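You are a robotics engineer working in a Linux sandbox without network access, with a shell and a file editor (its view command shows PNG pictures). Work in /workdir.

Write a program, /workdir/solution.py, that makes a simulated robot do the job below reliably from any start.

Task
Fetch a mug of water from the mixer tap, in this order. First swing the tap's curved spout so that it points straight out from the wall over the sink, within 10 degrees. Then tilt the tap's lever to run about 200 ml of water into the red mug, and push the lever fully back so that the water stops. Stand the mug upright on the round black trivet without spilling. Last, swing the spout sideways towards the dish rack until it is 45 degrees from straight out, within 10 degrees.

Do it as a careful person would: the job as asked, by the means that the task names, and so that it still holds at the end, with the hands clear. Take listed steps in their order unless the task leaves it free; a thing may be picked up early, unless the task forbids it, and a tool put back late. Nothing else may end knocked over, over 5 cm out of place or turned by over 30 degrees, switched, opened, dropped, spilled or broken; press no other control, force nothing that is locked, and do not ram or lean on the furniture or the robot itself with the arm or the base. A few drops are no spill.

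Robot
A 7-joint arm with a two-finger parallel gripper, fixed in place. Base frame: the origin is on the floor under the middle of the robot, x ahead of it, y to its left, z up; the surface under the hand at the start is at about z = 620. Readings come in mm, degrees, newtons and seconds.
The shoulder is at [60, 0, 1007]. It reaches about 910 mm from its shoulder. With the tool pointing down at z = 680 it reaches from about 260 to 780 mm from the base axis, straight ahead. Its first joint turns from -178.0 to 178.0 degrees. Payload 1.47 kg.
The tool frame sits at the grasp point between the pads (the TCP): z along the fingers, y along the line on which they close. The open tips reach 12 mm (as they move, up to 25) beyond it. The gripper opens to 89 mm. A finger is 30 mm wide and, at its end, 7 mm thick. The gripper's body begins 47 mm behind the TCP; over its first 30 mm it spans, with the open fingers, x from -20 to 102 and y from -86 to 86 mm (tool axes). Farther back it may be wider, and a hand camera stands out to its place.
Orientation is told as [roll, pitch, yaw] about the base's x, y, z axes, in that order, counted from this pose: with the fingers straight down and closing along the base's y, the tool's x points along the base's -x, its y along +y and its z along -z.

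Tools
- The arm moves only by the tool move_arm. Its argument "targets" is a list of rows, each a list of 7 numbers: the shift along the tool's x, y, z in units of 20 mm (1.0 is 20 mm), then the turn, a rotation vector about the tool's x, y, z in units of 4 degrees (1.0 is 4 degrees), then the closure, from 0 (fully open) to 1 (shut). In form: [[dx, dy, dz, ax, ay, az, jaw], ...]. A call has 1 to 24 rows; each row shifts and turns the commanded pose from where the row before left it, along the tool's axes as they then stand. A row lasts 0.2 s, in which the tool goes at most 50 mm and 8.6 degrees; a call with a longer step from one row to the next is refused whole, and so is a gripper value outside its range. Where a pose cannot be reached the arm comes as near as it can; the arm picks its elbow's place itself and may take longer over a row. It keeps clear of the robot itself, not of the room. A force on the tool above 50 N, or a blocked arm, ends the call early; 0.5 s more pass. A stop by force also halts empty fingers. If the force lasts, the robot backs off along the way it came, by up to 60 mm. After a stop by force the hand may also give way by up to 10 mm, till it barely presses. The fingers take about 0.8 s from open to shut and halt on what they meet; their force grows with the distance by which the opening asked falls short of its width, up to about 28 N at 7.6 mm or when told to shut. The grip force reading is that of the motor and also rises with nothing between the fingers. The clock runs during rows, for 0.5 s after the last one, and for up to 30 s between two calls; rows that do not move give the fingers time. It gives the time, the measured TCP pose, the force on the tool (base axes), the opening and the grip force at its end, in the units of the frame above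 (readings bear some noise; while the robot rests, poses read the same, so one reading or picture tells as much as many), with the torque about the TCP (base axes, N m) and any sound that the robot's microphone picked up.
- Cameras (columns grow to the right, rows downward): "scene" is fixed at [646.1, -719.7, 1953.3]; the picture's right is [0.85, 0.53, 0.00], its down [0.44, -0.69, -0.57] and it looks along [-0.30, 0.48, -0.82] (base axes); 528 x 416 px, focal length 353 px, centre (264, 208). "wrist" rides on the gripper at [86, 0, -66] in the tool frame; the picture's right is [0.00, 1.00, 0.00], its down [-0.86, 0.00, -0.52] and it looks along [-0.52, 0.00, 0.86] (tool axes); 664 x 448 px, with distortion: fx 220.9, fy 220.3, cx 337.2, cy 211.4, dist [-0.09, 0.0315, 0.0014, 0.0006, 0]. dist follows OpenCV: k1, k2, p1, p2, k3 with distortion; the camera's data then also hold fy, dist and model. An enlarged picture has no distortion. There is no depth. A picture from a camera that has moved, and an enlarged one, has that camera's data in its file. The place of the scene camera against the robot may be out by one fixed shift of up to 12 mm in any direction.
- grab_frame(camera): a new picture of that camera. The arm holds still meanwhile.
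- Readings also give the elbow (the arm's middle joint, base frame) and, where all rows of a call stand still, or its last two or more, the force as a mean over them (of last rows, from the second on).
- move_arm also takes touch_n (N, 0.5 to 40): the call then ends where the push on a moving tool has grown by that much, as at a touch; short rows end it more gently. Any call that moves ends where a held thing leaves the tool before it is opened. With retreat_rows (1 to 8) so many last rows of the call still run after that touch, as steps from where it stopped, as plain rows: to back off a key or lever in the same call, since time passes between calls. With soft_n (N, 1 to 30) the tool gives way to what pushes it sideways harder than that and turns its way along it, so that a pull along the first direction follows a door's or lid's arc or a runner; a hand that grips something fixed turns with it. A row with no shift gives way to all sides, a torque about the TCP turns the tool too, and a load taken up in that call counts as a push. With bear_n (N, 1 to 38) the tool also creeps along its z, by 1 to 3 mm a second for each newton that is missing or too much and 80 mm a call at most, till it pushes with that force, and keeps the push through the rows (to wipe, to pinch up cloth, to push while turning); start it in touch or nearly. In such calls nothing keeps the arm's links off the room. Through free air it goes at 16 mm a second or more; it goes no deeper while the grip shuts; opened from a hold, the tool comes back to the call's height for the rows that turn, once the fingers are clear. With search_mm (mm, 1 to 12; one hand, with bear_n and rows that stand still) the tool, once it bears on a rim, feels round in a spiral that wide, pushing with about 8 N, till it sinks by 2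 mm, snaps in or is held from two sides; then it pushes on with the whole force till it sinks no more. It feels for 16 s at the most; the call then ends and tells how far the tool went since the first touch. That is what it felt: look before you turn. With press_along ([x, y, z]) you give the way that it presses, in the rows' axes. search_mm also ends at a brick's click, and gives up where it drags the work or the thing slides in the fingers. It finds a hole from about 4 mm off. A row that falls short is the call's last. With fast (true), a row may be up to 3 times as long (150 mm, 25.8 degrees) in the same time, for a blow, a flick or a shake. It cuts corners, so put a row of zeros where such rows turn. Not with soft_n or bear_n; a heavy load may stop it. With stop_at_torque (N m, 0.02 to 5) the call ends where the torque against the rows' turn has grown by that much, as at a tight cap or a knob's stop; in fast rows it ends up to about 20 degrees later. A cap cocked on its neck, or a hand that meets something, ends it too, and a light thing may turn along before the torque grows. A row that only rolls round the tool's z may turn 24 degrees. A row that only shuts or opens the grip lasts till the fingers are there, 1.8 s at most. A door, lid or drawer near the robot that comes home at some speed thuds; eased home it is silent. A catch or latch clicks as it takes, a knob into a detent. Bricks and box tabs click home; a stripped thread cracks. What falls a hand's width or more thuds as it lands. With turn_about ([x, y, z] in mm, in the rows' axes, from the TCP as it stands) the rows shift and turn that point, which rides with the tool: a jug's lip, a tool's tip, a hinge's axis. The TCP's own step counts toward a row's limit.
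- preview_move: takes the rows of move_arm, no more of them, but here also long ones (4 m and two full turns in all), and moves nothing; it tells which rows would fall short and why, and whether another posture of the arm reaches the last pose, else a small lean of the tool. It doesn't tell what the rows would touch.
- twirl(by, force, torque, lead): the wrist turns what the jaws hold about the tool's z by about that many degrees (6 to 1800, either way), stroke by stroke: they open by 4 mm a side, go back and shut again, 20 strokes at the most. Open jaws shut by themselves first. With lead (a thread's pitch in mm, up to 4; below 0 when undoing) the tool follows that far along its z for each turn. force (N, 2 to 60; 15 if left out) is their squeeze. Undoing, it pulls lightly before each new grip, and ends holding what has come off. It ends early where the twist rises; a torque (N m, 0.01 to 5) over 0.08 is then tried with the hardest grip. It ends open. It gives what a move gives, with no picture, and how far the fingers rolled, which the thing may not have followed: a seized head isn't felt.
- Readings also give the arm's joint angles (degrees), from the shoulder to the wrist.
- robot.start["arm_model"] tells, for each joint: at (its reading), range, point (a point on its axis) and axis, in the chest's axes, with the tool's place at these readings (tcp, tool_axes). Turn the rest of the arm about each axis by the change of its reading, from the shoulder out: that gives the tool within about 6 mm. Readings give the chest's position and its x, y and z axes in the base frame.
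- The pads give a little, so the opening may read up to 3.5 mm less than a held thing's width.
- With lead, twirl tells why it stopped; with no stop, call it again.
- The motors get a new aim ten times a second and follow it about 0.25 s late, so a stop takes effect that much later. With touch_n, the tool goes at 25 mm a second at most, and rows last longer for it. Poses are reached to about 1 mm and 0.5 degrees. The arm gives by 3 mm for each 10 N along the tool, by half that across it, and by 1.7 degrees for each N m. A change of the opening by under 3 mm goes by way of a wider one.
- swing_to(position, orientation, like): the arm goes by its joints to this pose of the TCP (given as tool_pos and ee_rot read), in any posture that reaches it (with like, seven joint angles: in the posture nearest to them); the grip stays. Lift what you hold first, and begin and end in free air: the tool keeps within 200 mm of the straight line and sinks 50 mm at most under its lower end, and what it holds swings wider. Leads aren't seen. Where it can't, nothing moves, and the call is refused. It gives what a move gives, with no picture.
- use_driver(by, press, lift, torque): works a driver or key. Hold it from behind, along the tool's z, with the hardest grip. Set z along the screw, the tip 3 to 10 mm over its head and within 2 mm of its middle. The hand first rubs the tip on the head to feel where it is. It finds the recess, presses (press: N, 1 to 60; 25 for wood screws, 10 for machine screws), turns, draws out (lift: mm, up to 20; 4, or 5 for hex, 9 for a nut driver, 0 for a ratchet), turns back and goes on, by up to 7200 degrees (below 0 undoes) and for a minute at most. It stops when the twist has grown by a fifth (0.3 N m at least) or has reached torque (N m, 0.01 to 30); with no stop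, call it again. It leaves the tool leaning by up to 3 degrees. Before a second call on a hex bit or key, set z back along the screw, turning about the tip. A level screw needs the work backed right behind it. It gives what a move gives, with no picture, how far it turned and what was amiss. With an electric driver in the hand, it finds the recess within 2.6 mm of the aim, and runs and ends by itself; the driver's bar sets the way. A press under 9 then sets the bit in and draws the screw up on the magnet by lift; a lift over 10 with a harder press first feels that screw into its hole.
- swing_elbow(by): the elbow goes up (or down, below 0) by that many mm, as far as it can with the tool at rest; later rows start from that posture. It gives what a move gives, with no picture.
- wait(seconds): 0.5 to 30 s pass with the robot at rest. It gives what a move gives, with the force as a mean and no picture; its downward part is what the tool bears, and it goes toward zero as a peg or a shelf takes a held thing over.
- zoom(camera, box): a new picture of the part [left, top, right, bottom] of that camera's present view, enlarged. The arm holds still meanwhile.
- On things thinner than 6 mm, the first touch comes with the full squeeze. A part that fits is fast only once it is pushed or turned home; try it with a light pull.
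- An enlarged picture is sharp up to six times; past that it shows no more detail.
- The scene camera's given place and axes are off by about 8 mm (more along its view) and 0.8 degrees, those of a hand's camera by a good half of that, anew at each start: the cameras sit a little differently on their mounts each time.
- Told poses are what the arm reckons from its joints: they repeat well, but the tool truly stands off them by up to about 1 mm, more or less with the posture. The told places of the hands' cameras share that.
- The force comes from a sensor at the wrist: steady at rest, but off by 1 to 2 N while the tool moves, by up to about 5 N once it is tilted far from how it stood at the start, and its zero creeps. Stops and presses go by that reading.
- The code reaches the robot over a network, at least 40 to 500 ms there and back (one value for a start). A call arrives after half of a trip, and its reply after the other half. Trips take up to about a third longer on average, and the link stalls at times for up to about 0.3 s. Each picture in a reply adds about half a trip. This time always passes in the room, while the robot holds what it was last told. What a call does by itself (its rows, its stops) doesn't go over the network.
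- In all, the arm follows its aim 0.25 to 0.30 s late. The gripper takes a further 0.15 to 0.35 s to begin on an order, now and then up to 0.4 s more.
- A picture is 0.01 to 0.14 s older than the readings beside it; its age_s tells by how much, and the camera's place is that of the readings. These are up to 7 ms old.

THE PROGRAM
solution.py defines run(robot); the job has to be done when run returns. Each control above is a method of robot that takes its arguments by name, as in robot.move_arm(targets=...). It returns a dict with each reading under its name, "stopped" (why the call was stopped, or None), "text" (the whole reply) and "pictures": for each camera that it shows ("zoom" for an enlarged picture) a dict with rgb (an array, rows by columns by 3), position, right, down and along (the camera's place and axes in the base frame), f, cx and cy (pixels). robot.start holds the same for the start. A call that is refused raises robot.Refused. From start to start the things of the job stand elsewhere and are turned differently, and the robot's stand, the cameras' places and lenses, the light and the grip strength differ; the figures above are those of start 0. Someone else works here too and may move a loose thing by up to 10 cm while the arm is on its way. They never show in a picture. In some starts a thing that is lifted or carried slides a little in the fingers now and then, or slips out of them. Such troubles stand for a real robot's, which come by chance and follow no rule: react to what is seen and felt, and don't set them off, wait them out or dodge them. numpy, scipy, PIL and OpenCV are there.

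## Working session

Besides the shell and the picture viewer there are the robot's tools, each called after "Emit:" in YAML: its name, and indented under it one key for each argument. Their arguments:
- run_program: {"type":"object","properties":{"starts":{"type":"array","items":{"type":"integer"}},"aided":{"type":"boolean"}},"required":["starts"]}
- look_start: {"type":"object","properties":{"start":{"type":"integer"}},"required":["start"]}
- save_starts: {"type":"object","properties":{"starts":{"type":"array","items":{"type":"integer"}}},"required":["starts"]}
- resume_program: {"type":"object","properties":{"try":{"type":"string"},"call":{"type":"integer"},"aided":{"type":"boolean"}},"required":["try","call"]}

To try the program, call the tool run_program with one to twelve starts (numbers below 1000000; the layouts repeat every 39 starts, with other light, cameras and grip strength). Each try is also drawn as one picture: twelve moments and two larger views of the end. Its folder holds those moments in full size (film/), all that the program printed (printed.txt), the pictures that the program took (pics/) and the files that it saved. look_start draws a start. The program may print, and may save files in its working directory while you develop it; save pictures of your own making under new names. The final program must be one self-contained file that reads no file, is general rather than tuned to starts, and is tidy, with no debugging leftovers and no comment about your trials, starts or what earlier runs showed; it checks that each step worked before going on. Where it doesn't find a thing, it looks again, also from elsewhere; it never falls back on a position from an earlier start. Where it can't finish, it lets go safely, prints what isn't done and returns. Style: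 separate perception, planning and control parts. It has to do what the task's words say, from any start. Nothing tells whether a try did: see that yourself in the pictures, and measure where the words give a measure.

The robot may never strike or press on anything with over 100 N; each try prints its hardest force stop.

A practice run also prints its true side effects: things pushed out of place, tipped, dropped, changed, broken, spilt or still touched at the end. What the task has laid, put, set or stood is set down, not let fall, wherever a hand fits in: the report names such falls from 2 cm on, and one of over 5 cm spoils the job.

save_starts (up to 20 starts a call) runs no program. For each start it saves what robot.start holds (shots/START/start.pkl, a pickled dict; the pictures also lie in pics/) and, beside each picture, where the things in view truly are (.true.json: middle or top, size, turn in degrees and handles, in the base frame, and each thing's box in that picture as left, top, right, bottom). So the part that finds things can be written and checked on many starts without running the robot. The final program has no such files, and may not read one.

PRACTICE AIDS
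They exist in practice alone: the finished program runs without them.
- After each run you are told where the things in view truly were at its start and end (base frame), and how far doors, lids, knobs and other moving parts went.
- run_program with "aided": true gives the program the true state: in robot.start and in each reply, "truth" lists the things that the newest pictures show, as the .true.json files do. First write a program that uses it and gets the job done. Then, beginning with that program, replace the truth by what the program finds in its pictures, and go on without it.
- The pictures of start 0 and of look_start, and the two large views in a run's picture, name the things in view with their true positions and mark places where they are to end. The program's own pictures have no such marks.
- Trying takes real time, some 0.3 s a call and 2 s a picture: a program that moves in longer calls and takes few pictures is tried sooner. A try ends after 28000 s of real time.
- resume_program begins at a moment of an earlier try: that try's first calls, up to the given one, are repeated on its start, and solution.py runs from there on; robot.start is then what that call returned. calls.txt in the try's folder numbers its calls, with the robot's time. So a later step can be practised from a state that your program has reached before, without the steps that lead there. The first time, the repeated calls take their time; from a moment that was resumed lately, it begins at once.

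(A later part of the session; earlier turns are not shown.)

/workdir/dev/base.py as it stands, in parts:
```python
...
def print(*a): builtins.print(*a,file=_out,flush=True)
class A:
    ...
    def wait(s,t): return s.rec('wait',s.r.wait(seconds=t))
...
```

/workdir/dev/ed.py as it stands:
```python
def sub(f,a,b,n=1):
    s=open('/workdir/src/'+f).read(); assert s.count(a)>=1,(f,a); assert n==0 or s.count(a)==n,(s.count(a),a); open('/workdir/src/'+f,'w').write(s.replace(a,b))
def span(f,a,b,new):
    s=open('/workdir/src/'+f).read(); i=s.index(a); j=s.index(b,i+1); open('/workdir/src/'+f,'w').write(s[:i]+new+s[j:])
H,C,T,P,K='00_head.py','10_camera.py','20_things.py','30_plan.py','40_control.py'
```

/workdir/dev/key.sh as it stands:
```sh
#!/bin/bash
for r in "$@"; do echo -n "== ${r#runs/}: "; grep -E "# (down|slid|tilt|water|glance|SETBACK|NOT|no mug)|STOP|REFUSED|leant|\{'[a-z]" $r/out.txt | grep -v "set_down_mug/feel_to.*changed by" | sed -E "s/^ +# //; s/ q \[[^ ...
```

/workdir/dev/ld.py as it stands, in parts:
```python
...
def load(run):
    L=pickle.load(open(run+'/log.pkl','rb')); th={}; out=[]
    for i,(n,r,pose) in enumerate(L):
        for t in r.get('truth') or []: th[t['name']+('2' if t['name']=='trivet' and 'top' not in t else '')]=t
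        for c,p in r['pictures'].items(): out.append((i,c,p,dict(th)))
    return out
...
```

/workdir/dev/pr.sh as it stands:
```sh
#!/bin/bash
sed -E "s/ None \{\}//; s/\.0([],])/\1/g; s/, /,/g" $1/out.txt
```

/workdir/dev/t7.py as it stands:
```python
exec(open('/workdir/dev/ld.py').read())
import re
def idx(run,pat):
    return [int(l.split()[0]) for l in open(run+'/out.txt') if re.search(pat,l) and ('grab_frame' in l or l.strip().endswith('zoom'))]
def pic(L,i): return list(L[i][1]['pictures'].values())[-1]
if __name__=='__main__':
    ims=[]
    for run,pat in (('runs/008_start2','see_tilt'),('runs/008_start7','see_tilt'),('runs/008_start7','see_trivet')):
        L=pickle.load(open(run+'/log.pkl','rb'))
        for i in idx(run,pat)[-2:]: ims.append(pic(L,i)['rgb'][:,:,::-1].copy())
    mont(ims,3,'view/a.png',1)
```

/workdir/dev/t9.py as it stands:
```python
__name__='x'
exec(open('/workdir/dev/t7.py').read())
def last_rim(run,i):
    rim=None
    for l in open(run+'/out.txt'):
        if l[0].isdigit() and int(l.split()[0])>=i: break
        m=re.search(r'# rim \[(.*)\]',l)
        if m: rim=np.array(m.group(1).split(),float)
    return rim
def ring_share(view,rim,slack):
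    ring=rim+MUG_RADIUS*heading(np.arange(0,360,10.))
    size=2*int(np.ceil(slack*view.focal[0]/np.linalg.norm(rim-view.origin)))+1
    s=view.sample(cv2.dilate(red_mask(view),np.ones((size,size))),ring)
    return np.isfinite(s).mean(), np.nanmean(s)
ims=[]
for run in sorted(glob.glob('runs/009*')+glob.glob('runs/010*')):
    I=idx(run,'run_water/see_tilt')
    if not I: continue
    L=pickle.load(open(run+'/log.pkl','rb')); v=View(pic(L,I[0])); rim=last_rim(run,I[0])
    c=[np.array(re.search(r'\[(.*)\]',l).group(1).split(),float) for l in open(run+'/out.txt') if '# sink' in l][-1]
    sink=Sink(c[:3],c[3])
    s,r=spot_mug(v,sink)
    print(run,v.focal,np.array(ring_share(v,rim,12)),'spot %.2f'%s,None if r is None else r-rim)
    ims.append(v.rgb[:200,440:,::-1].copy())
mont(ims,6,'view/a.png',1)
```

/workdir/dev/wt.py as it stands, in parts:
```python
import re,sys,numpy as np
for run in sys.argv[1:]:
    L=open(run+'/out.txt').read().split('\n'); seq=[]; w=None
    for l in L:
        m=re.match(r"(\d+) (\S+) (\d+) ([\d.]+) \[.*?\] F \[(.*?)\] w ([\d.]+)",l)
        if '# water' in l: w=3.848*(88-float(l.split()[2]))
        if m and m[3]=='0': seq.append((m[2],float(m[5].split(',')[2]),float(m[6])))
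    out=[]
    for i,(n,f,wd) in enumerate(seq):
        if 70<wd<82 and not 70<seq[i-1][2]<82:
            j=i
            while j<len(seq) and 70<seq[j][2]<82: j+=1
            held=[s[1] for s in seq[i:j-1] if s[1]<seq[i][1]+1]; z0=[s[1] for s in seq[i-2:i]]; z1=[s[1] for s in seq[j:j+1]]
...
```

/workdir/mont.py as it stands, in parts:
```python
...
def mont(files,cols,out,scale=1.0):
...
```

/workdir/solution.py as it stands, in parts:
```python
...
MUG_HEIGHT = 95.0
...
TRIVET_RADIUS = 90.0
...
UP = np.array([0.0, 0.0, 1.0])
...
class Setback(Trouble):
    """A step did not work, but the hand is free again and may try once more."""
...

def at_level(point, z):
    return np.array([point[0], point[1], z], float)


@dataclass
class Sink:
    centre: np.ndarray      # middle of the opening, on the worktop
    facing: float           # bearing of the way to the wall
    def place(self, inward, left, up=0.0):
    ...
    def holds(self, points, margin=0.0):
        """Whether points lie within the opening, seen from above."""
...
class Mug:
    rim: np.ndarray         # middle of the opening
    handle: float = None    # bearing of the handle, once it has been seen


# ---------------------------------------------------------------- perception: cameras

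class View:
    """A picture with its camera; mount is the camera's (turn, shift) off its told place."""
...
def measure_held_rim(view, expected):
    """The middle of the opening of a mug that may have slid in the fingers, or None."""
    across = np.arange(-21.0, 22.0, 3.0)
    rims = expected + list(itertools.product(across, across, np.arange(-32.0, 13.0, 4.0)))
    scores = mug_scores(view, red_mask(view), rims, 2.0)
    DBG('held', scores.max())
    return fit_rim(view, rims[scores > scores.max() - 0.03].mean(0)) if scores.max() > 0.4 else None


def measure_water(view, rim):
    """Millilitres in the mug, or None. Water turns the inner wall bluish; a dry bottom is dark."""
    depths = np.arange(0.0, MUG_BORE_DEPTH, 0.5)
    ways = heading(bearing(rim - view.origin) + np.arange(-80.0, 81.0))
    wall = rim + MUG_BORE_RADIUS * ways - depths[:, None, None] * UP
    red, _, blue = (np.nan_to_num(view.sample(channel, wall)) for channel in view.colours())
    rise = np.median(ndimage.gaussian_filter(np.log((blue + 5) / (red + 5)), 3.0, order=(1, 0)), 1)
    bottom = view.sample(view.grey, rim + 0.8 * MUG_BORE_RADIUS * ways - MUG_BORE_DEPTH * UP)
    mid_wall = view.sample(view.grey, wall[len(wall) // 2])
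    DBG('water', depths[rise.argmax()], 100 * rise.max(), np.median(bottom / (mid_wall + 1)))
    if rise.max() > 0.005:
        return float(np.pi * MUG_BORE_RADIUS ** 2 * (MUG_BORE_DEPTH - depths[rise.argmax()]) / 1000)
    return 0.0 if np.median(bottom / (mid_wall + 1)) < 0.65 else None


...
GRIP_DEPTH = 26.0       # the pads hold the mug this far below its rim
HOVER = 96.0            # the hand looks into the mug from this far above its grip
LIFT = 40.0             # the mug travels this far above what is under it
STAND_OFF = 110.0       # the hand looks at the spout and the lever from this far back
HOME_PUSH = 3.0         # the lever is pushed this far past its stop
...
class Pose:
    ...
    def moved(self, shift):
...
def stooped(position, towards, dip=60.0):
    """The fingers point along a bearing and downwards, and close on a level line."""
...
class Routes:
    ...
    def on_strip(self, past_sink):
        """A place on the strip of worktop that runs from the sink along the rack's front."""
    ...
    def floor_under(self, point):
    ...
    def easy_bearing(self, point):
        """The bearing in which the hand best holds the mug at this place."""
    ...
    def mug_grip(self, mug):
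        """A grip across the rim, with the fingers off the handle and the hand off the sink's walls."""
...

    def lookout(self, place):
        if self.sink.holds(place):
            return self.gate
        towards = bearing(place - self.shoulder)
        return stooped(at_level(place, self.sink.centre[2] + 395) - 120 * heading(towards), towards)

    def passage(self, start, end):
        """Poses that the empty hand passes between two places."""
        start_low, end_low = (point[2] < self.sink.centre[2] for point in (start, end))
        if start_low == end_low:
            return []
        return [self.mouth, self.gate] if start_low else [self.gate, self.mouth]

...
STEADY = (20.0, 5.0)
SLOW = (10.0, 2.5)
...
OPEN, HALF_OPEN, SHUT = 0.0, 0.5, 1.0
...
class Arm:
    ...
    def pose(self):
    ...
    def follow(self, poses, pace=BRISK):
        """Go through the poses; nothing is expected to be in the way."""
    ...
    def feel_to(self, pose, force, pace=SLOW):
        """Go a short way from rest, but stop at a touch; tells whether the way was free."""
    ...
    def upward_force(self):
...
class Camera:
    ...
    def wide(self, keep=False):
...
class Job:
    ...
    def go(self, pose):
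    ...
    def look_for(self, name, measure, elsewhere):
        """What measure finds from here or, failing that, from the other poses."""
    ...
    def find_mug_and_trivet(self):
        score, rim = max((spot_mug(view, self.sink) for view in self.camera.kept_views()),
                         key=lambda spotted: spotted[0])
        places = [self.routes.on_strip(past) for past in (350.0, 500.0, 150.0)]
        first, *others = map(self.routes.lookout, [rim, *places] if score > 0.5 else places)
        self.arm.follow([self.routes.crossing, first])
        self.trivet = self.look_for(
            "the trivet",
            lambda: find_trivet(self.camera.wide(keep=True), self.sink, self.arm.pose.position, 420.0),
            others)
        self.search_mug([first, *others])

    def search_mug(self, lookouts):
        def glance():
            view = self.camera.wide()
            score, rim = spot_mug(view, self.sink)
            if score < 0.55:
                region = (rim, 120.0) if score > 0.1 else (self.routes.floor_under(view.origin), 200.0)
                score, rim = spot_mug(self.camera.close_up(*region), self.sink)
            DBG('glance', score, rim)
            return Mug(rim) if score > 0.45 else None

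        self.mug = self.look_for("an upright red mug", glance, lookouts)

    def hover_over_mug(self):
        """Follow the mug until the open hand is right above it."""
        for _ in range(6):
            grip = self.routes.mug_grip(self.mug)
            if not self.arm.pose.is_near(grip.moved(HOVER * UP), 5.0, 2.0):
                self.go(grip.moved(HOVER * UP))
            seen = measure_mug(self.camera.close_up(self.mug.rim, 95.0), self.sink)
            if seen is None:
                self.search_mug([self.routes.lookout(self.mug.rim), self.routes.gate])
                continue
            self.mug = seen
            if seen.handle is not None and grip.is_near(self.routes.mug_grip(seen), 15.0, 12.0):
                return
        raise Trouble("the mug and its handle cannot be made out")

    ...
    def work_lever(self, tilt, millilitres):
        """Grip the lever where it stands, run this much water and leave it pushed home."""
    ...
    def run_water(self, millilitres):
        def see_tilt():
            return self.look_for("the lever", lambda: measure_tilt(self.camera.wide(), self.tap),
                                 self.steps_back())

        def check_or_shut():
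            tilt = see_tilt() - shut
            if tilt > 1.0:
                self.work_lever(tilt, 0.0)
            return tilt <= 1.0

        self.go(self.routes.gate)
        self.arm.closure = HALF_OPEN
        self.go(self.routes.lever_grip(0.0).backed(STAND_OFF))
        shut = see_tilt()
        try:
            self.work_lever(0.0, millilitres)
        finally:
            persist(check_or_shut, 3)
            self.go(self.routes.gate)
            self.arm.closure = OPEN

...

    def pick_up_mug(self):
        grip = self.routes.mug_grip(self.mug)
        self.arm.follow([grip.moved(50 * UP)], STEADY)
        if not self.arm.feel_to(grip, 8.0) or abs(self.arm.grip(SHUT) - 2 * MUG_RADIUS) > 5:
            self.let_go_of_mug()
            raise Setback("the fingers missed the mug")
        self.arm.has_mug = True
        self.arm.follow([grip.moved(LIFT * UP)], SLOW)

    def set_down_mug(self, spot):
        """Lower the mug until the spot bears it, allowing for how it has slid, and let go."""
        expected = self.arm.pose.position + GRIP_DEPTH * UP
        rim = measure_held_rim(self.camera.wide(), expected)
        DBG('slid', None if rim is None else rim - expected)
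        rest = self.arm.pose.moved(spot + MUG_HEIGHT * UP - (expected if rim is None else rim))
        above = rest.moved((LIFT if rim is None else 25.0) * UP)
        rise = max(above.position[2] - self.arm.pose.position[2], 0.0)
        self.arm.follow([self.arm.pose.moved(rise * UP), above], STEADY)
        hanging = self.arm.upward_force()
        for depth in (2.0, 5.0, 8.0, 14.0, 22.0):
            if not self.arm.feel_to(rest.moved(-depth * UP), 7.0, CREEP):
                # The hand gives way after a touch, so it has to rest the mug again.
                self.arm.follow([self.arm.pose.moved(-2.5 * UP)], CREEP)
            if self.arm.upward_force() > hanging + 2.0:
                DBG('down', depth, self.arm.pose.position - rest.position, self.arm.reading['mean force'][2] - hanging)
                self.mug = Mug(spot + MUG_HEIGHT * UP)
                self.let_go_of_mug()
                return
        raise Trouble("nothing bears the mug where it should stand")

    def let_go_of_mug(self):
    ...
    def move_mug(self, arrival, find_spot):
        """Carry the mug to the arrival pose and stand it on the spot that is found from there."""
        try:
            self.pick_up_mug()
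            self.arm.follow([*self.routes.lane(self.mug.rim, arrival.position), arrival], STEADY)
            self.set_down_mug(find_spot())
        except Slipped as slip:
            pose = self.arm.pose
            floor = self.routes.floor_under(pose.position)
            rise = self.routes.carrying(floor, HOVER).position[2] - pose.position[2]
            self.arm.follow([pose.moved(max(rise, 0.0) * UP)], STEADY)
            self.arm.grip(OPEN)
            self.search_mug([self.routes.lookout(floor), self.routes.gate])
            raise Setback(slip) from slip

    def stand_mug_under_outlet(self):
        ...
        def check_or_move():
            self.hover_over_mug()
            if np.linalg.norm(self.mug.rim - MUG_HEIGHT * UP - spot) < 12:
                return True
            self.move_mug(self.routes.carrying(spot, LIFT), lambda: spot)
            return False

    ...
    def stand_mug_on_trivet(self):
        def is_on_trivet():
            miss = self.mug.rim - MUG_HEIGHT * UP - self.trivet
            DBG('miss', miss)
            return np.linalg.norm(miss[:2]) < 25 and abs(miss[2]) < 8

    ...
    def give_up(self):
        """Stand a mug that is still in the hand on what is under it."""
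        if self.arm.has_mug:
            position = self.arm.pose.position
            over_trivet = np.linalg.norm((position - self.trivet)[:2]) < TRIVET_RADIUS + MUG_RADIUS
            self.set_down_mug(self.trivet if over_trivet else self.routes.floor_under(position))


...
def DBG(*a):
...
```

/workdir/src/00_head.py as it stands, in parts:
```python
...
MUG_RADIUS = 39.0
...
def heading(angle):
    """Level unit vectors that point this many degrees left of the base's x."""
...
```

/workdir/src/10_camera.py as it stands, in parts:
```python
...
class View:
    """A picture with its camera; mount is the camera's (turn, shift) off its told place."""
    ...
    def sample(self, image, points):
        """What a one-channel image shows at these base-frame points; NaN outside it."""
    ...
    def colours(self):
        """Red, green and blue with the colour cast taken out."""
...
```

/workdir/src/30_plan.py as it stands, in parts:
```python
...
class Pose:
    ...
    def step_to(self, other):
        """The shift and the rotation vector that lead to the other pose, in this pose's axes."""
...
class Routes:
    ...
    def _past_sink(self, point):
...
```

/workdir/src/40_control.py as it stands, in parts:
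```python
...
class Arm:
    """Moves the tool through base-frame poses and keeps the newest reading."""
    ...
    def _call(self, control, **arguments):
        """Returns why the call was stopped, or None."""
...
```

View /workdir/view/a.png

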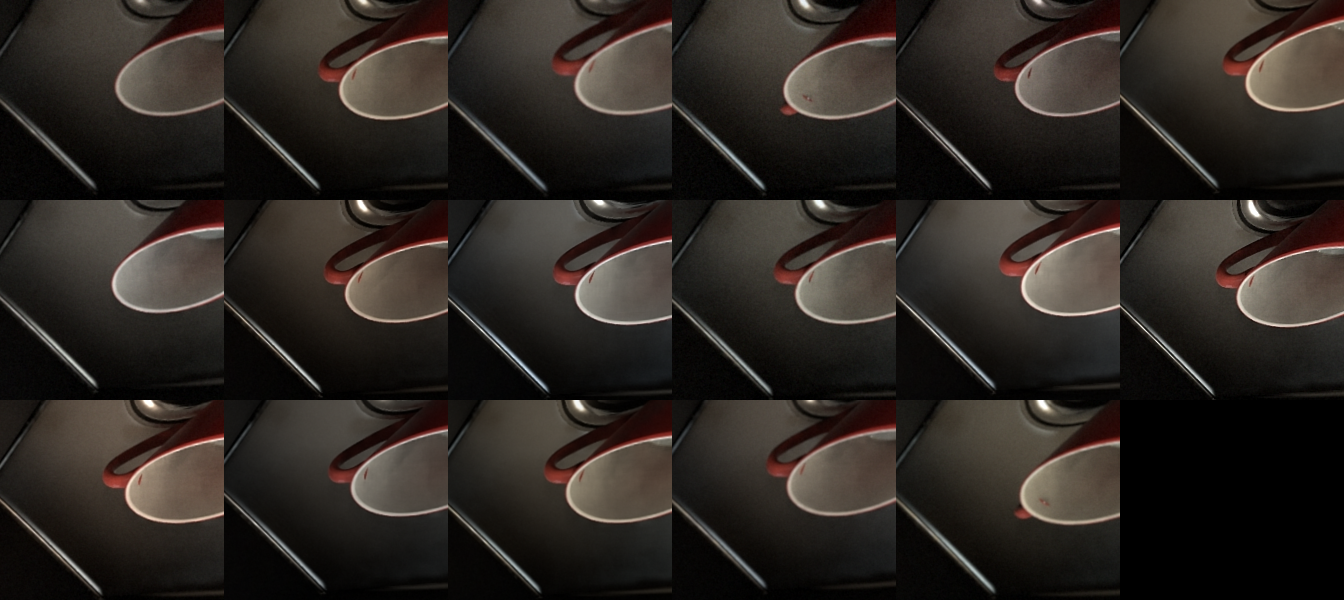

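```bash
cd /workdir && cat >> dev/t9.py <<'E'
def mug_is_at(view, rim):
    ways = heading(np.arange(0.0, 360.0, 10.0))
    green = view.colours()[1]
    inside, outside = (view.sample(green, rim + (MUG_RADIUS + gap) * ways) for gap in (-13.0, 11.0))
    return np.mean(inside < 1.3 * outside), np.isfinite(inside+outside).mean(), np.nanpercentile(inside/outside,[0,10,50])
print()
for run in sorted(glob.glob('runs/009*')+glob.glob('runs/010*')):
    I=idx(run,'run_water/see_tilt')
    if not I: continue
    L=pickle.load(open(run+'/log.pkl','rb')); v=View(pic(L,I[0])); rim=last_rim(run,I[0])
    print(run[5:],fmt(mug_is_at(v,rim)),[round(float(min(mug_is_at(v,rim+d*heading(float(a)))[0] for a in range(0,360,45))),2) for d in (20,30,50)],[round(float(np.median([mug_is_at(v,rim+d*heading(float(a)))[0] for a in range(0,360,45)])),2) for d in (10,20,30,50)])
E
python3 dev/t9.py 2>&1 | tail -19
```

```text
runs/010_start3 [220.9 220.3] [0.61 0.55] spot 0.22 [-5.76  7.72 -1.6 ]

009_start0 0.03 0.64 [1.21 1.61 2.51] [0.31, 0.28, 0.08] [0.06, 0.38, 0.46, 0.44]
009_start10 0.00 0.61 [1.33 1.66 2.52] [0.06, 0.28, 0.0] [0.14, 0.31, 0.44, 0.43]
009_start11 0.00 0.61 [1.3  1.62 2.48] [0.17, 0.22, 0.0] [0.03, 0.36, 0.42, 0.38]
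009_start2 0.03 0.61 [1.06 1.48 2.45] [0.06, 0.28, 0.0] [0.17, 0.35, 0.39, 0.4]
009_start8 0.00 0.61 [1.8  2.01 2.68] [0.28, 0.25, 0.0] [0.04, 0.33, 0.4, 0.44]
009_start9 0.00 0.64 [1.49 1.73 2.91] [0.06, 0.25, 0.08] [0.14, 0.43, 0.47, 0.43]
010_start1 0.00 0.67 [1.48 1.94 2.89] [0.14, 0.28, 0.17] [0.12, 0.36, 0.46, 0.43]
010_start12 0.00 0.58 [1.68 1.96 2.46] [0.11, 0.25, 0.0] [0.12, 0.31, 0.39, 0.43]
010_start13 0.11 0.58 [0.69 0.79 2.7 ] [0.0, 0.25, 0.0] [0.22, 0.29, 0.39, 0.42]
010_start15 0.00 0.61 [1.7  2.12 2.72] [0.11, 0.31, 0.0] [0.1, 0.31, 0.42, 0.46]
010_start16 0.00 0.61 [1.36 1.59 2.33] [0.25, 0.25, 0.0] [0.0, 0.35, 0.46, 0.46]
010_start17 0.00 0.61 [1.42 1.73 2.37] [0.06, 0.28, 0.0] [0.21, 0.33, 0.43, 0.5]
010_start18 0.00 0.64 [1.75 2.17 2.96] [0.22, 0.31, 0.0] [0.0, 0.38, 0.42, 0.44]
010_start19 0.00 0.61 [1.9  2.06 2.8 ] [0.22, 0.22, 0.0] [0.0, 0.36, 0.42, 0.44]
010_start20 0.00 0.58 [1.47 1.69 2.47] [0.03, 0.25, 0.0] [0.1, 0.32, 0.43, 0.46]
010_start21 0.00 0.64 [1.35 1.72 2.42] [0.19, 0.28, 0.0] [0.08, 0.31, 0.44, 0.44]
010_start3 0.08 0.58 [1.17 1.19 2.25] [0.08, 0.31, 0.0] [0.17, 0.32, 0.4, 0.38]
```

```bash
cd /workdir && cp -r src /tmp/src_v10 && python3 - <<'E'
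exec(open('/workdir/dev/ed.py').read())
sub(P,"LIFT = 40.0             # the mug travels this far above what is under it\n",
"LIFT = 55.0             # the mug travels so high that the fingertips cannot drag it if it slides\nMOST_SLIDE = 18.0       # a mug that slides farther than this on lifting is gripped anew\n")
span(P,"    def lookout(self, place):","    def passage(",'''    def lookout(self, place):
        if self.sink.holds(place):
            return self.gate
        towards = self.easy_bearing(place)
        return stooped(at_level(place, self.sink.centre[2] + 395) - 120 * heading(towards), towards)

    def lookouts(self, near):
        """Poses that show this place and then the whole strip and the sink, the nearest first."""
        places = [near, self.sink.centre, *map(self.on_strip, (60.0, 330.0, 500.0))]
        return [self.lookout(place) for place in sorted(places, key=lambda p: level_gap(p, near))]

''')
sub(H,'''def at_level(point, z):
    return np.array([point[0], point[1], z], float)
''','''def at_level(point, z):
    return np.array([point[0], point[1], z], float)


def level_gap(first, second):
    return float(np.linalg.norm((first - second)[:2]))
''')
sub(T,"np.arange(-32.0, 13.0, 4.0)","np.arange(-44.0, 13.0, 4.0)")
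sub(T,"def measure_water(view, rim):",'''def mug_has_moved(view, rim):
    """Whether the mug's pale inside no longer shows against the dark sink at this place."""
    ways = heading(np.arange(0.0, 360.0, 10.0))
    green = view.colours()[1]
    inside, outside = (view.sample(green, rim + (MUG_RADIUS + gap) * ways) for gap in (-13.0, 11.0))
    DBG('moved', np.mean(inside < 1.2 * outside))
    return np.mean(inside < 1.2 * outside) > 0.2


def measure_water(view, rim):''')
span(K,"        places = [self.routes.on_strip(past) for past in (350.0","        self.arm.follow([self.routes.crossing, first])",
'''        place = rim if score > 0.5 else self.routes.on_strip(380.0)
        first, *others = self.routes.lookouts(place)
''')
sub(K,"        self.search_mug([first, *others])\n","        self.search_mug(place)\n")
sub(K,"    def search_mug(self, lookouts):","    def search_mug(self, near):")
sub(K,'self.look_for("an upright red mug", glance, lookouts)','self.look_for("an upright red mug", glance, self.routes.lookouts(near))')
sub(K,"self.search_mug([self.routes.lookout(self.mug.rim), self.routes.gate])","self.search_mug(self.mug.rim)")
sub(K,'''        try:
            self.work_lever(0.0, millilitres)
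''','''        try:
            if mug_has_moved(self.camera.wide(), self.mug.rim):
                raise Setback("the mug does not stay under the outlet")
            self.work_lever(0.0, millilitres)
''')
span(K,"    def pick_up_mug(self):","        hanging = self.arm.upward_force()",'''    def see_slide(self):
        """How far the mug has slid in the fingers, or None if its rim cannot be made out."""
        expected = self.arm.pose.position + GRIP_DEPTH * UP
        rim = measure_held_rim(self.camera.wide(), expected)
        DBG('slid', None if rim is None else rim - expected)
        return None if rim is None else rim - expected

    def pick_up_mug(self):
        grip = self.routes.mug_grip(self.mug)
        self.arm.follow([grip.moved(50 * UP)], STEADY)
        if not self.arm.feel_to(grip, 8.0) or abs(self.arm.grip(SHUT) - 2 * MUG_RADIUS) > 5:
            self.let_go_of_mug()
            raise Setback("the fingers missed the mug")
        self.arm.has_mug = True
        self.arm.follow([grip.moved(LIFT * UP)], SLOW)
        slide = self.see_slide()
        if slide is None or np.linalg.norm(slide) > MOST_SLIDE:
            self.set_down_mug(self.mug.foot)
            raise Setback("the mug slid in the fingers")

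    def set_down_mug(self, spot):
        """Lower the mug until the spot bears it, allowing for how it has slid, and let go."""
        slide = self.see_slide()
        rest = Pose(spot + (MUG_HEIGHT - GRIP_DEPTH) * UP, self.arm.pose.axes)
        above = rest.moved(LIFT * UP)
        if slide is not None:
            rest, above = rest.moved(-slide), rest.moved(25 * UP - slide)
        rise = max(above.position[2] - self.arm.pose.position[2], 0.0)
        self.arm.follow([self.arm.pose.moved(rise * UP), above], STEADY)
''')
span(K,"            pose = self.arm.pose\n            floor = self.routes.floor_under(pose.position)","            raise Setback(slip) from slip",
'''            self.arm.follow([self.arm.pose.moved(45 * UP)], STEADY)
            self.arm.grip(OPEN)
            self.search_mug(self.arm.pose.position)
''')
sub(H,'''    handle: float = None    # bearing of the handle, once it has been seen
''','''    handle: float = None    # bearing of the handle, once it has been seen

    @property
    def foot(self):
        return self.rim - MUG_HEIGHT * UP
''')
sub(K,"np.linalg.norm(self.mug.rim - MUG_HEIGHT * UP - spot) < 12","np.linalg.norm(self.mug.foot - spot) < 12")
sub(K,"miss = self.mug.rim - MUG_HEIGHT * UP - self.trivet","miss = self.mug.foot - self.trivet")
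sub(K,"np.linalg.norm((position - self.trivet)[:2]) < TRIVET_RADIUS","level_gap(position, self.trivet) < TRIVET_RADIUS")
E
sed -i 's/(down|slid|/(down|moved|slid|/' dev/key.sh; cat dev/build.sh; dev/build.sh; python3 -m pyflakes solution.py 2>/dev/null | head; python3 -c "import ast;ast.parse(open('/workdir/solution.py').read())"
```

```text
#!/bin/bash
cd /workdir
if [ "$1" = final ]; then cat src/*.py | grep -v "^ *DBG(" > solution.py; else cat src/*.py dev/tail.py > solution.py; fi
python -c "compile(open('solution.py').read(),'s','exec')" && wc -l solution.py
1289 solution.py
```

Emit:
run_program:
  starts: [14,17,19]

```text
start 14: the program ran to its end; ended at 235 s after 123 calls; force stops 0; side effects: none; picture: runs/011_start14/film.png
truly, at the start (base frame, mm): tap spout middle [665.0, 177.0, 1127.0], turned to -40.0 degrees (shut 0.0, open 60.0); mug middle [280.0, -558.0, 894.0], turned -90.0 degrees; trivet top [290.0, -680.0, 864.0], turned -90.0 degrees; peg jaw middle [440.0, -225.0, 965.0], turned to -1.8 degrees (shut -12.0, open 22.0); clothes peg middle [440.0, -226.0, 950.0], turned -90.0 degrees
truly, at the end (base frame, mm): tap spout middle [670.0, 70.0, 1127.0], turned to 44.7 degrees (shut 0.0, open 60.0); mug middle [290.0, -699.0, 911.0], turned -91.0 degrees; peg jaw middle [440.0, -225.0, 965.0], turned to -1.8 degrees (shut -12.0, open 22.0); clothes peg middle [440.0, -226.0, 950.0], turned -90.0 degrees; hand soap pump middle [749.0, -137.0, 1008.0], slid to -0.0 (shut 0.0, open 12.0); bottle wash pump middle [744.0, -203.0, 1008.0], slid to -0.0 (shut 0.0, open 12.0); brown cloth middle [580.0, -252.0, 926.0], its own corners [[454.0, -273.0, 900.0], [704.0, -276.0, 902.0], [703.0, -244.0, 871.0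], [457.0, -247.0, 876.0]], 26% lying open
truly, parts that move: tap spout turns from 0 (shut) to 60 (open) degrees: -40 at the start, -40 to 44.7 on the way, 44.7 at the end; peg jaw turns from -12 (shut) to 22 (open) degrees: -1.8 at the start, -1.8 to -1.8 on the way, -1.8 at the end; hand soap pump slides from 0 (shut) to 12 (open) mm: -0 at the start, -0 to -0 on the way, -0 at the end; bottle wash pump slides from 0 (shut) to 12 (open) mm: -0 at the start, -0 to -0 on the way, -0 at the end; scouring cream flip cap turns from 0 (shut) to 150 (open) degrees: -0 at the start, -0 to -0 on the way, -0 at the end; dish soap pump slides from 0 (shut) to 12 (open) mm: -0 at the start, -0 to -0 on the way, -0 at the end; tap lever turns from 0 (shut) to 30 (open) degrees: 0 at the start, 0 to 13.8 on the way, -0 at the end; spray trigger turns from 0 (shut) to 26 (open) degrees: -0 at the start, -0 to -0 on the way, -0 at the end
Done: about 190 ml in the mug, spout 45 degrees towards the rack.

start 17: the program ran to its end; ended at 245 s after 130 calls; force stops 0; side effects: none; picture: runs/011_start17/film.png
truly, at the start (base frame, mm): tap spout middle [665.0, 227.0, 1127.0], turned to -40.0 degrees (shut 0.0, open 60.0); mug middle [280.0, -508.0, 894.0], turned -90.0 degrees; trivet top [290.0, -630.0, 864.0], turned -90.0 degrees; peg jaw middle [440.0, -175.0, 965.0], turned to -1.8 degrees (shut -12.0, open 22.0); clothes peg middle [440.0, -176.0, 950.0], turned -90.0 degrees; brown cloth middle [580.0, -202.0, 926.0], its own corners [[454.0, -223.0, 900.0], [704.0, -226.0, 902.0], [703.0, -194.0, 871.0], [457.0, -197.0, 876.0]], 26% lying open; dotted bowl middle [494.0, -362.0, 901.0], turned -90.0 degrees; clear plastic tub middle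 [595.0, -301.0, 921.0], turned -90.0 degrees; beige cloth middle [277.0, -295.0, 848.0], its own corners [[154.0, -205.0, 821.0], [188.0, -431.0, 850.0], [401.0, -381.0, 848.0], [357.0, -159.0, 850.0]], 99% lying open
truly, at the end (base frame, mm): tap spout middle [670.0, 120.0, 1127.0], turned to 44.7 degrees (shut 0.0, open 60.0); mug middle [288.0, -648.0, 911.0], turned -96.0 degrees; peg jaw middle [440.0, -175.0, 965.0], turned to -1.8 degrees (shut -12.0, open 22.0); clothes peg middle [440.0, -176.0, 950.0], turned -90.0 degrees; first sink socket switch middle [765.0, -66.0, 1542.0], turned to 0.0 degrees (shut 0.0, open 16.0); hand soap pump middle [749.0, -87.0, 1008.0], slid to -0.0 (shut 0.0, open 12.0); bottle wash pump middle [744.0, -153.0, 1008.0], slid to -0.0 (shut 0.0, open 12.0); brown cloth middle [580.0, -202.0, 926.0], its own corners [[454.0, -223.0, 900.0], [704.0, -226.0, 902.0], [703.0, -194.0, 871.0], [457.0, -197.0, 876.0]], 26% lying open; second sink socket switch middle [765.0, -172.0, 1550.0], turned to 0.0 degrees (shut 0.0, open 16.0); clear plastic tub middle [595.0, -301.0, 921.0], turned -90.0 degrees
truly, parts that move: tap spout turns from 0 (shut) to 60 (open) degrees: -40 at the start, -40 to 44.7 on the way, 44.7 at the end; peg jaw turns from -12 (shut) to 22 (open) degrees: -1.8 at the start, -1.8 to -1.8 on the way, -1.8 at the end; first sink socket switch turns from 0 (shut) to 16 (open) degrees: 0 at the start, 0 to 0 on the way, 0 at the end; hand soap pump slides from 0 (shut) to 12 (open) mm: -0 at the start, -0 to -0 on the way, -0 at the end; bottle wash pump slides from 0 (shut) to 12 (open) mm: -0 at the start, -0 to -0 on the way, -0 at the end; second sink socket switch turns from 0 (shut) to 16 (open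) degrees: 0 at the start, 0 to 0 on the way, 0 at the end; scouring cream flip cap turns from 0 (shut) to 150 (open) degrees: -0 at the start, -0 to -0 on the way, -0 at the end; dish soap pump slides from 0 (shut) to 12 (open) mm: -0 at the start, -0 to -0 on the way, -0 at the end
Done: about 198 ml in the mug, spout 45 degrees towards the rack.

start 19: the program ran to its end; ended at 199 s after 113 calls; force stops 0; side effects: none; picture: runs/011_start19/film.png
truly, at the start (base frame, mm): tap spout middle [665.0, 177.0, 1127.0], turned to -40.0 degrees (shut 0.0, open 60.0); mug middle [280.0, -558.0, 894.0], turned -90.0 degrees; trivet top [290.0, -680.0, 864.0], turned -90.0 degrees
truly, at the end (base frame, mm): tap spout middle [669.0, 70.0, 1127.0], turned to 44.3 degrees (shut 0.0, open 60.0); mug middle [288.0, -697.0, 911.0], turned -97.0 degrees; peg jaw middle [440.0, -225.0, 965.0], turned to -1.8 degrees (shut -12.0, open 22.0); clothes peg middle [440.0, -226.0, 950.0], turned -90.0 degrees; first sink socket switch middle [765.0, -116.0, 1542.0], turned to 0.0 degrees (shut 0.0, open 16.0); hand soap pump middle [749.0, -137.0, 1008.0], slid to -0.0 (shut 0.0, open 12.0); bottle wash pump middle [744.0, -203.0, 1008.0], slid to -0.0 (shut 0.0, open 12.0); second sink socket switch middle [765.0, -222.0, 1550.0], turned to 0.0 degrees (shut 0.0, open 16.0); brown cloth middle [580.0, -252.0, 926.0], its own corners [[454.0, -273.0, 900.0], [704.0, -276.0, 902.0], [703.0, -244.0, 871.0], [457.0, -247.0, 876.0]], 26% lying open
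truly, parts that move: tap spout turns from 0 (shut) to 60 (open) degrees: -40 at the start, -40.1 to 44.3 on the way, 44.3 at the end; peg jaw turns from -12 (shut) to 22 (open) degrees: -1.8 at the start, -1.8 to -1.8 on the way, -1.8 at the end; first sink socket switch turns from 0 (shut) to 16 (open) degrees: 0 at the start, 0 to 0 on the way, 0 at the end; hand soap pump slides from 0 (shut) to 12 (open) mm: -0 at the start, -0 to -0 on the way, -0 at the end; bottle wash pump slides from 0 (shut) to 12 (open) mm: -0 at the start, -0 to -0 on the way, -0 at the end; second sink socket switch turns from 0 (shut) to 16 (open) degrees: 0 at the start, 0 to 0 on the way, 0 at the end; scouring cream flip cap turns from 0 (shut) to 150 (open) degrees: -0 at the start, -0 to -0 on the way, -0 at the end; dish soap pump slides from 0 (shut) to 12 (open) mm: -0 at the start, -0 to -0 on the way, -0 at the end
Done: about 206 ml in the mug, spout 45 degrees towards the rack.
```

```bash
cd /workdir && dev/key.sh runs/011*; python3 dev/wt.py runs/011*; dev/pr.sh runs/011_start14 | sed -n '52,80p' | cut -c1-190
```

```text
== 011_start14: glance 0.75 [279.4 -540.2 942.5];water 78.00 0.05 0.43;slid [-1.1 0.4 -0.9];slid [-0.4 -1.4 -4. ];down 2.00 [0.7 -0.2 1. ] 6.14;tilt 1.9;moved 0.00;tilt 1.9;water 38.50 1.56 0.87;80 move_mug/pick_up_mug/follow 6 151.8 [505.0, 125.9, 746.5] F [-0.8, -0.4, 0.3] w 0.0 STOP row 6: the held thing left the tool; the commanded pose is {};glance 0.58 [506.9 126.1 716.5];SETBACK the mug slipped out of the fingers;slid [-0.2 -0.1 0.2];slid [-1.1 0.3 -6.9];down 2.00 [0.4 -0.5 0.3] 5.17;
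== 011_start17: glance 1.00 [279.8 -489. 941.9];water 25.00 0.05 0.42;slid [-0.9 1.8 -23.4];slid [-1. 1.7 -23.1];down 2.00 [-0.3 0.4 -0.6] 5.19;SETBACK the mug slid in the fingers;slid [0.2 -0.6 -0. ];slid [0.1 1.7 0.2];down 2.00 [0.5 0.4 -0. ] 6.83;tilt 1.6;moved 0.00;tilt 1.6;water 36.50 1.84 0.85;slid [-0.2 0.6 0.1];slid [-0.3 0.6 -3.1];down 2.00 [-0.3 -1. -0.2] 3.32;
== 011_start19: glance 1.00 [279.7 -538.3 942.6];water 15.50 0.02 0.43;slid [0. -0.3 -0.1];slid [0.9 2.1 -4.1];down 2.00 [0.6 0.2 1.7] 6.15;tilt 1.6;moved 0.00;tilt 1.4;water 34.50 1.57 0.84;slid [0.1 -0.1 -0.2];slid [-0.2 1.1 0.1];down 2.00 [-0.5 0.3 5.5] 6.55;
011_start14 | held -4.55 zero -1.55/0.11 => 4.66 | held -5.87 zero 0.18/-1.61 => 4.26 | vision 190
011_start17 | held -2.90 zero 0.20/0.30 => 3.19 | held -2.91 zero 0.18/-0.21 => 2.70 | held -4.77 zero -0.06/-0.02 => 4.75 | vision 198
011_start19 | held -3.11 zero -0.51/0.02 => 3.13 | held -5.59 zero -0.04/-0.91 => 4.68 | vision 206
35 move_mug/pick_up_mug/feel_to 5 62.6 [278,-540.6,917.7] F [0.6,1.2,-1.9] w 88.4 q [-34,12,-33,126,19,15,-14]
36 move_mug/pick_up_mug/grip 3 64.6 [278.6,-540.4,918.2] F [1.91,1.55,-0.33] w 77.7 q [-35,12,-33,126,20,15,-15]
37 move_mug/pick_up_mug/follow 6 66.7 [278.2,-539.6,970.8] F [0.6,1.4,-4.5] w 77.7 q [-30,6,-38,123,8,22,-6]
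38 pick_up_mug/see_slide/wide/settle 0 68.1 [278.3,-539.7,970.9] F [0.66,1.25,-4.55] w 77.7 q [-30,6,-38,123,8,22,-6]
39 check_or_move/move_mug/pick_up_mug/see_slide/wide grab_frame
   # held 0.58
   # rim [ 277.1 -539.2  995.9] 0.71
   # slid [-1.1  0.4 -0.9]
40 check_or_move/move_mug/follow 24 74.3 [308.2,-232.8,972] F [-0.8,0.3,-3.1] w 77.1 q [-18,-24,-39,138,15,70,-109]
41 check_or_move/move_mug/follow 24 80.0 [453.5,26.2,839.4] F [-0.6,-0.3,-2.5] w 77.1 q [9,-3,-16,148,48,39,-116]
42 check_or_move/move_mug/follow 11 83.0 [504.7,126.8,745.8] F [-0.6,-0.5,-2.7] w 77.1 q [16,21,-5,134,75,28,-128]
43 set_down_mug/see_slide/wide/settle 0 84.5 [504.8,126.9,746.1] F [-0.67,-0.33,-2.81] w 77.1 q [16,21,-5,134,75,28,-128]
44 check_or_move/move_mug/set_down_mug/see_slide/wide grab_frame
   # held 0.54
   # rim [504.3 125.4 767.8] 0.76
   # slid [-0.4 -1.4 -4. ]
45 move_mug/set_down_mug/follow 3 86.5 [506,128.2,719.5] F [-0.7,-0.5,-2.7] w 77.1 q [15,26,-4,132,80,27,-133]
46 move_mug/set_down_mug/upward_force/settle 0 87.9 [505.6,128.1,719.5] F [-0.8,-0.33,-2.79] w 77.1 q [15,26,-4,132,80,27,-133]
47 move_mug/set_down_mug/feel_to 11 90.9 [505.8,127.8,695.4] F [-2.2,-1,3.2] w 77.1 q [14,30,-2,130,85,27,-138]
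48 move_mug/set_down_mug/upward_force/settle 0 92.3 [505.9,127.8,695.4] F [-2.32,-1.1,3.35] w 77.1 q [14,30,-2,130,85,27,-138]
   # down 2.00 [ 0.7 -0.2  1. ] 6.14
49 set_down_mug/let_go_of_mug/grip 3 94.6 [505.7,127.9,695.4] F [-0.81,-0.37,-0.33] w 88.7 q [14,30,-2,130,85,27,-138]
50 set_down_mug/let_go_of_mug/follow 5 96.4 [505,128.2,789.6] F [-0.7,-0.7,0.2] w 88.7 q [16,14,-6,137,66,30,-118]
51 check_or_move/hover_over_mug/close_up/settle 0 97.8 [505.3,128.1,789.4] F [-0.75,-0.31,0.11] w 88.7 q [16,14,-6,137,66,30,-118]
52 stand_mug_under_outlet/check_or_move/hover_over_mug/close_up zoom
   # rim [504.8 125.8 717.2] 1.00
   # mug 0.92 44.00 0.91
53 run_water/go/follow 10 101.3 [483,-21.9,1047.3] F [-1,-0.5,-0.5] w 88.7 q [2,-14,-25,126,41,73,-106]
54 run_water/go/follow 17 105.5 [588.6,32.5,1010.1] F [-0.8,-0.6,0.2] w 44.7 q [2,10,-24,118,76,80,7]
```

```bash
cd /workdir && dev/pr.sh runs/011_start14 | sed -n '/^76 /,/^112 /p' | sed -E 's/ q \[[^]]*\]//' | cut -c1-170
```

```text
76 move_mug/pick_up_mug/follow 3 142.5 [504.6,125.6,740.7] F [-0.6,-0.5,0.2] w 88.7
77 move_mug/pick_up_mug/feel_to/settle 0 143.9 [504.3,125.7,740.7] F [-0.69,-0.33,0.16] w 88.7
78 move_mug/pick_up_mug/feel_to 5 146.7 [505.3,125.6,691.4] F [-0.8,-0.5,0.3] w 88.7
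79 move_mug/pick_up_mug/grip 3 149.1 [505,125.5,691.5] F [-0.85,-0.53,0.32] w 77.1
80 move_mug/pick_up_mug/follow 6 151.8 [505,125.9,746.5] F [-0.8,-0.4,0.3] w 0.0 STOP stopped in row 6: the held thing left the tool; the commanded pose is  {}
81 check_or_move/move_mug/follow 3 153.3 [504.5,125.9,790.7] F [-0.7,-0.5,0.1] w 0.0
82 check_or_move/move_mug/grip 3 155.7 [504.9,126,791] F [-0.74,-0.2,0.1] w 88.7
83 look_for/glance/wide/settle 0 157.1 [504.9,126,791] F [-0.74,-0.18,0.13] w 88.7
84 move_mug/search_mug/look_for/glance/wide grab_frame
   # glance 0.58 [506.9 126.1 716.5]
   # SETBACK the mug slipped out of the fingers
85 stand_mug_on_trivet/check_or_move/hover_over_mug/close_up zoom
   # rim [505.7 124.4 717.3] 1.00
   # mug 0.92 56.00 0.90
   # miss [ 216.4  804.  -243.2]
86 move_mug/pick_up_mug/follow 3 159.7 [506.1,123.7,741.3] F [-0.7,-0.3,0.2] w 88.7
87 move_mug/pick_up_mug/feel_to/settle 0 161.1 [505.8,123.8,741.5] F [-0.57,-0.33,0.24] w 88.7
88 move_mug/pick_up_mug/feel_to 6 163.9 [506.2,124.8,691.2] F [-0.8,-0.4,0.1] w 88.7
89 move_mug/pick_up_mug/grip 3 165.8 [506.3,124.8,691.4] F [-0.74,-0.31,0.12] w 79.2
90 move_mug/pick_up_mug/follow 6 167.8 [504.9,123.7,745.9] F [-1.1,-0.6,-4.8] w 79.2
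91 pick_up_mug/see_slide/wide/settle 0 169.2 [505.2,124.3,746.5] F [-0.82,-0.38,-4.7] w 79.2
92 check_or_move/move_mug/pick_up_mug/see_slide/wide grab_frame
   # held 0.62
   # rim [504.7 123.6 772.1] 0.68
   # slid [-0.2 -0.1  0.2]
93 check_or_move/move_mug/follow 24 175.4 [389.2,-64,971.8] F [-0.7,-0.4,-4.6] w 79.2
94 check_or_move/move_mug/follow 24 181.1 [306.2,-411.2,971.3] F [-0.4,1.2,-6.8] w 79.2
95 check_or_move/move_mug/follow 13 184.6 [290.2,-539.6,972.7] F [1.1,0.9,-6.4] w 78.3
96 look_for/wide/settle 0 186.0 [289.4,-539,972.2] F [0.73,1.23,-6.52] w 78.3
97 see_trivet/look_for/wide grab_frame
   # trivet 0.77 [ 287.3 -671.7  865.5] [ 289.1 -680.6] 0.81
98 check_or_move/move_mug/set_down_mug/see_slide/wide grab_frame
   # held 0.61
   # rim [ 288.3 -538.7  991.3] 0.78
   # slid [-1.1  0.3 -6.9]
99 move_mug/set_down_mug/follow 9 189.8 [290.5,-681,965.9] F [0.7,1.2,-6.3] w 78.3
100 move_mug/set_down_mug/upward_force/settle 0 191.2 [290.5,-680.9,966.2] F [0.6,1.39,-6.38] w 78.3
101 move_mug/set_down_mug/feel_to 11 194.3 [290.5,-681.7,941.8] F [0.6,0.9,-2.8] w 78.3
102 move_mug/set_down_mug/upward_force/settle 0 195.7 [290.6,-681.4,941.7] F [0.97,0.35,-1.21] w 78.3
   # down 2.00 [ 0.4 -0.5  0.3] 5.17
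103 set_down_mug/let_go_of_mug/grip 3 198.4 [290.7,-681.3,941.6] F [0.74,1.28,-2.03] w 88.7
104 set_down_mug/let_go_of_mug/follow 5 200.2 [289.9,-681.3,1035.6] F [0.6,1.3,-1.8] w 88.7
105 hover_over_mug/go/follow 1 201.3 [289.1,-680.8,1031.2] F [0.6,1,-1.8] w 88.7
106 check_or_move/hover_over_mug/close_up/settle 0 202.7 [289,-680.8,1031.1] F [0.75,1.24,-1.61] w 88.7
107 stand_mug_on_trivet/check_or_move/hover_over_mug/close_up zoom
   # rim [ 289.4 -680.6  961.7] 1.00
   # mug 1.00 270.00 0.93
   # miss [0.3 0.  1.2]
108 check_or_move/go/follow 7 205.6 [251.5,-567.9,1241.8] F [0.9,1.2,-1.7] w 88.7
109 look_for/wide/settle 0 206.9 [250.8,-567.9,1242.3] F [0.58,1.18,-1.69] w 88.7
110 check_or_move/see_trivet/look_for/wide grab_frame
   # trivet 0.93 [ 292.1 -677.6  865.5] [ 289.5 -680.1] 0.97
   # miss [-0.1 -0.5  1.2]
111 park_spout/follow 19 212.1 [453.9,125.9,1229] F [-0.4,1.1,-2.5] w 88.7
112 look_for/wide/settle 0 213.5 [454.2,126.4,1229.1] F [-0.65,1.29,-2.61] w 88.7
```

```bash
cd /workdir && cat > dev/fault.py <<'E'


# ---- dev fault injection: drop the mug in mid-carry
_play = Arm.play
_F = {}
def _faulty(self, commanded, poses, **o):
    names = [x.name for x in _tb.extract_stack()]
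    if not _F:
        k = int(self.robot.start['pictures']['wrist']['rgb'].sum()) % 1000
        _F.update(zip(('carry', 'past'), FAULTS.get(k, ('stand_mug_under_outlet', 170)))); print('FAULT', k, _F)
    if self.has_mug and names[-3] == 'move_mug' and _F['carry'] in names and 'done' not in _F:
        import gc
        routes = [x for x in gc.get_objects() if isinstance(x, Job)][0].routes
        hit = [i for i, p in enumerate(poses) if abs(routes._past_sink(p.position) - _F['past']) < 11]
        if hit:
            _F['done'] = 1; r = hit[0] + 1
            steps = [b.step_to(a) for b, a in zip([commanded, *poses], poses[:r])]
            rows = [[*(s / 20).tolist(), *(t / 4).tolist(), 1.0 if i < r - 1 else 0.0] for i, (s, t) in enumerate(steps)]
            self.robot.move_arm(targets=rows)
            self.robot.wait(seconds=1)
            return self._call(self.robot.move_arm, targets=[[0, 0, 0, 0, 0, 0, 1.0]] * 2)
    return _play(self, commanded, poses, **o)
Arm.play = _faulty
E
python3 - <<'E'
import pickle,glob,os
for s in (23,24,35,4,10,11):
    f='/workdir/shots/%d/start.pkl'%s
    if os.path.exists(f): print(s,int(pickle.load(open(f,'rb'))['pictures']['wrist']['rgb'].sum())%1000)
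for r in ('009_start10','009_start11','010_start14','011_start14','010_start12','010_start13','010_start15','010_start16'):
    print(r,int(pickle.load(open('/workdir/runs/%s/log.pkl'%r,'rb'))[0][1]['pictures']['wrist']['rgb'].sum())%1000)
E
cat > dev/margins.py <<'E'
import sys,re,collections
V=collections.defaultdict(list)
for run in sys.argv[1:]:
    for l in open(run+'/out.txt'):
        if not l.startswith('   #'): continue
        w=re.sub(r'\[.*?\]','A',l).split()[1:]
        pick={'sink':[3],'tap':[2],'swing':[1,4],'tilt':[1,3],'trivet':[1,4],'rim':[2],'mug':[1,3],'held':[1],'glance':[1]}.get(w[0],[])
        for p in pick: V[w[0],p].append((float(w[p]),run[5:]))
        if w[0]=='rack':
            a=sorted(map(float,re.findall(r': ([0-9.]+)',l))); V['rack',0].append((round(a[1]-2*a[0],2),run[5:]))
        if w[0]=='moved': V['moved',0].append((-float(w[1]),run[5:]))
        if w[0]=='water':
            if float(w[2])>.5: V['wet',0].append((float(w[2]),run[5:]))
            else: V['dry rise',0].append((-float(w[2]),run[5:])); V['dry dark',0].append((-float(w[3]),run[5:]))
for k,v in V.items(): print(k,len(v),sorted(v)[:4])
E
python3 dev/margins.py runs/009* runs/01*
```

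```text
23 659
24 544
35 815
4 74
10 863
11 912
009_start10 863
009_start11 912
010_start14 550
011_start14 527
010_start12 788
010_start13 138
010_start15 264
010_start16 410
('sink', 3) 63 [(0.63, '010_start13'), (0.72, '010_start15'), (0.73, '010_start20'), (0.74, '010_start13')]
('tap', 2) 42 [(0.76, '010_start3'), (0.77, '009_start11'), (0.77, '010_start20'), (0.78, '009_start10')]
('rack', 0) 42 [(0.45, '010_start14'), (0.45, '010_start14'), (0.45, '010_start21'), (0.46, '009_start10')]
('swing', 1) 82 [(0.58, '009_start11'), (0.62, '010_start19'), (0.63, '009_start2'), (0.63, '009_start8')]
('swing', 4) 82 [(0.68, '009_start10'), (0.68, '009_start11'), (0.7, '009_start0'), (0.7, '009_start8')]
('trivet', 1) 62 [(0.69, '010_start1'), (0.71, '010_start19'), (0.72, '009_start8'), (0.72, '011_start19')]
('trivet', 4) 62 [(0.33, '010_start1'), (0.72, '009_start8'), (0.72, '010_start21'), (0.74, '010_start19')]
('glance', 1) 25 [(0.0, '010_start14'), (0.0, '010_start14'), (0.0, '010_start14'), (0.5, '009_start0')]
('rim', 2) 204 [(0.56, '010_start19'), (0.62, '010_start1'), (0.64, '009_start11'), (0.67, '009_start8')]
('mug', 1) 126 [(0.88, '010_start3'), (0.88, '010_start3'), (0.9, '010_start19'), (0.92, '009_start0')]
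('mug', 3) 126 [(0.24, '010_start19'), (0.72, '010_start19'), (0.88, '009_start2'), (0.88, '010_start17')]
('held', 1) 49 [(0.5, '009_start11'), (0.5, '010_start13'), (0.54, '009_start0'), (0.54, '009_start10')]
('tilt', 1) 40 [(0.87, '009_start9'), (0.87, '011_start19'), (0.89, '009_start8'), (0.9, '010_start3')]
('tilt', 3) 40 [(0.75, '010_start16'), (0.79, '010_start16'), (0.86, '010_start18'), (0.86, '011_start19')]
('wet', 0) 20 [(1.29, '009_start11'), (1.31, '010_start21'), (1.32, '009_start2'), (1.32, '009_start8')]
('dry rise', 0) 15 [(-0.06, '010_start14'), (-0.05, '010_start17'), (-0.05, '011_start14'), (-0.05, '011_start17')]
('dry dark', 0) 15 [(-0.44, '010_start14'), (-0.43, '010_start15'), (-0.43, '010_start19'), (-0.43, '011_start14')]
('moved', 0) 3 [(-0.0, '011_start14'), (-0.0, '011_start17'), (-0.0, '011_start19')]
```

```bash
cd /workdir && grep -B1 "# trivet" runs/010_start1/out.txt | cut -c1-120; grep -B1 "# held" runs/009_start11/out.txt | cut -c1-100;  python3 - <<'E'
__name__='x'
exec(open('/workdir/dev/t7.py').read())
ims=[]
for run,pat,n in (('runs/010_start1','see_trivet',2),('runs/009_start11','set_down_mug',2)):
    L=pickle.load(open(run+'/log.pkl','rb'))
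    for i in idx(run,pat)[:n]: ims.append(pic(L,i)['rgb'][:,:,::-1].copy())
mont(ims,2,'view/a.png',1)
E
```

```text
25 fill_mug/find_mug_and_trivet/look_for/wide grab_frame
   # trivet 0.82 [ 292.8 -628.3  864. ] [ 289.3 -629.5] 0.92
--
87 see_trivet/look_for/wide grab_frame
   # trivet 0.87 [ 287.3 -621.5  864. ] [ 288.  -622.7] 0.33
--
90 see_trivet/look_for/wide grab_frame
   # trivet 0.69 [ 287.3 -626.5  864. ] [ 289.3 -629.8] 0.92
--
102 check_or_move/see_trivet/look_for/wide grab_frame
   # trivet 0.91 [ 292.3 -631.8  864. ] [ 290.1 -630.2] 0.97
43 check_or_move/move_mug/set_down_mug/wide grab_frame
   # held 0.50
--
88 check_or_move/move_mug/set_down_mug/wide grab_frame
   # held 0.58
```

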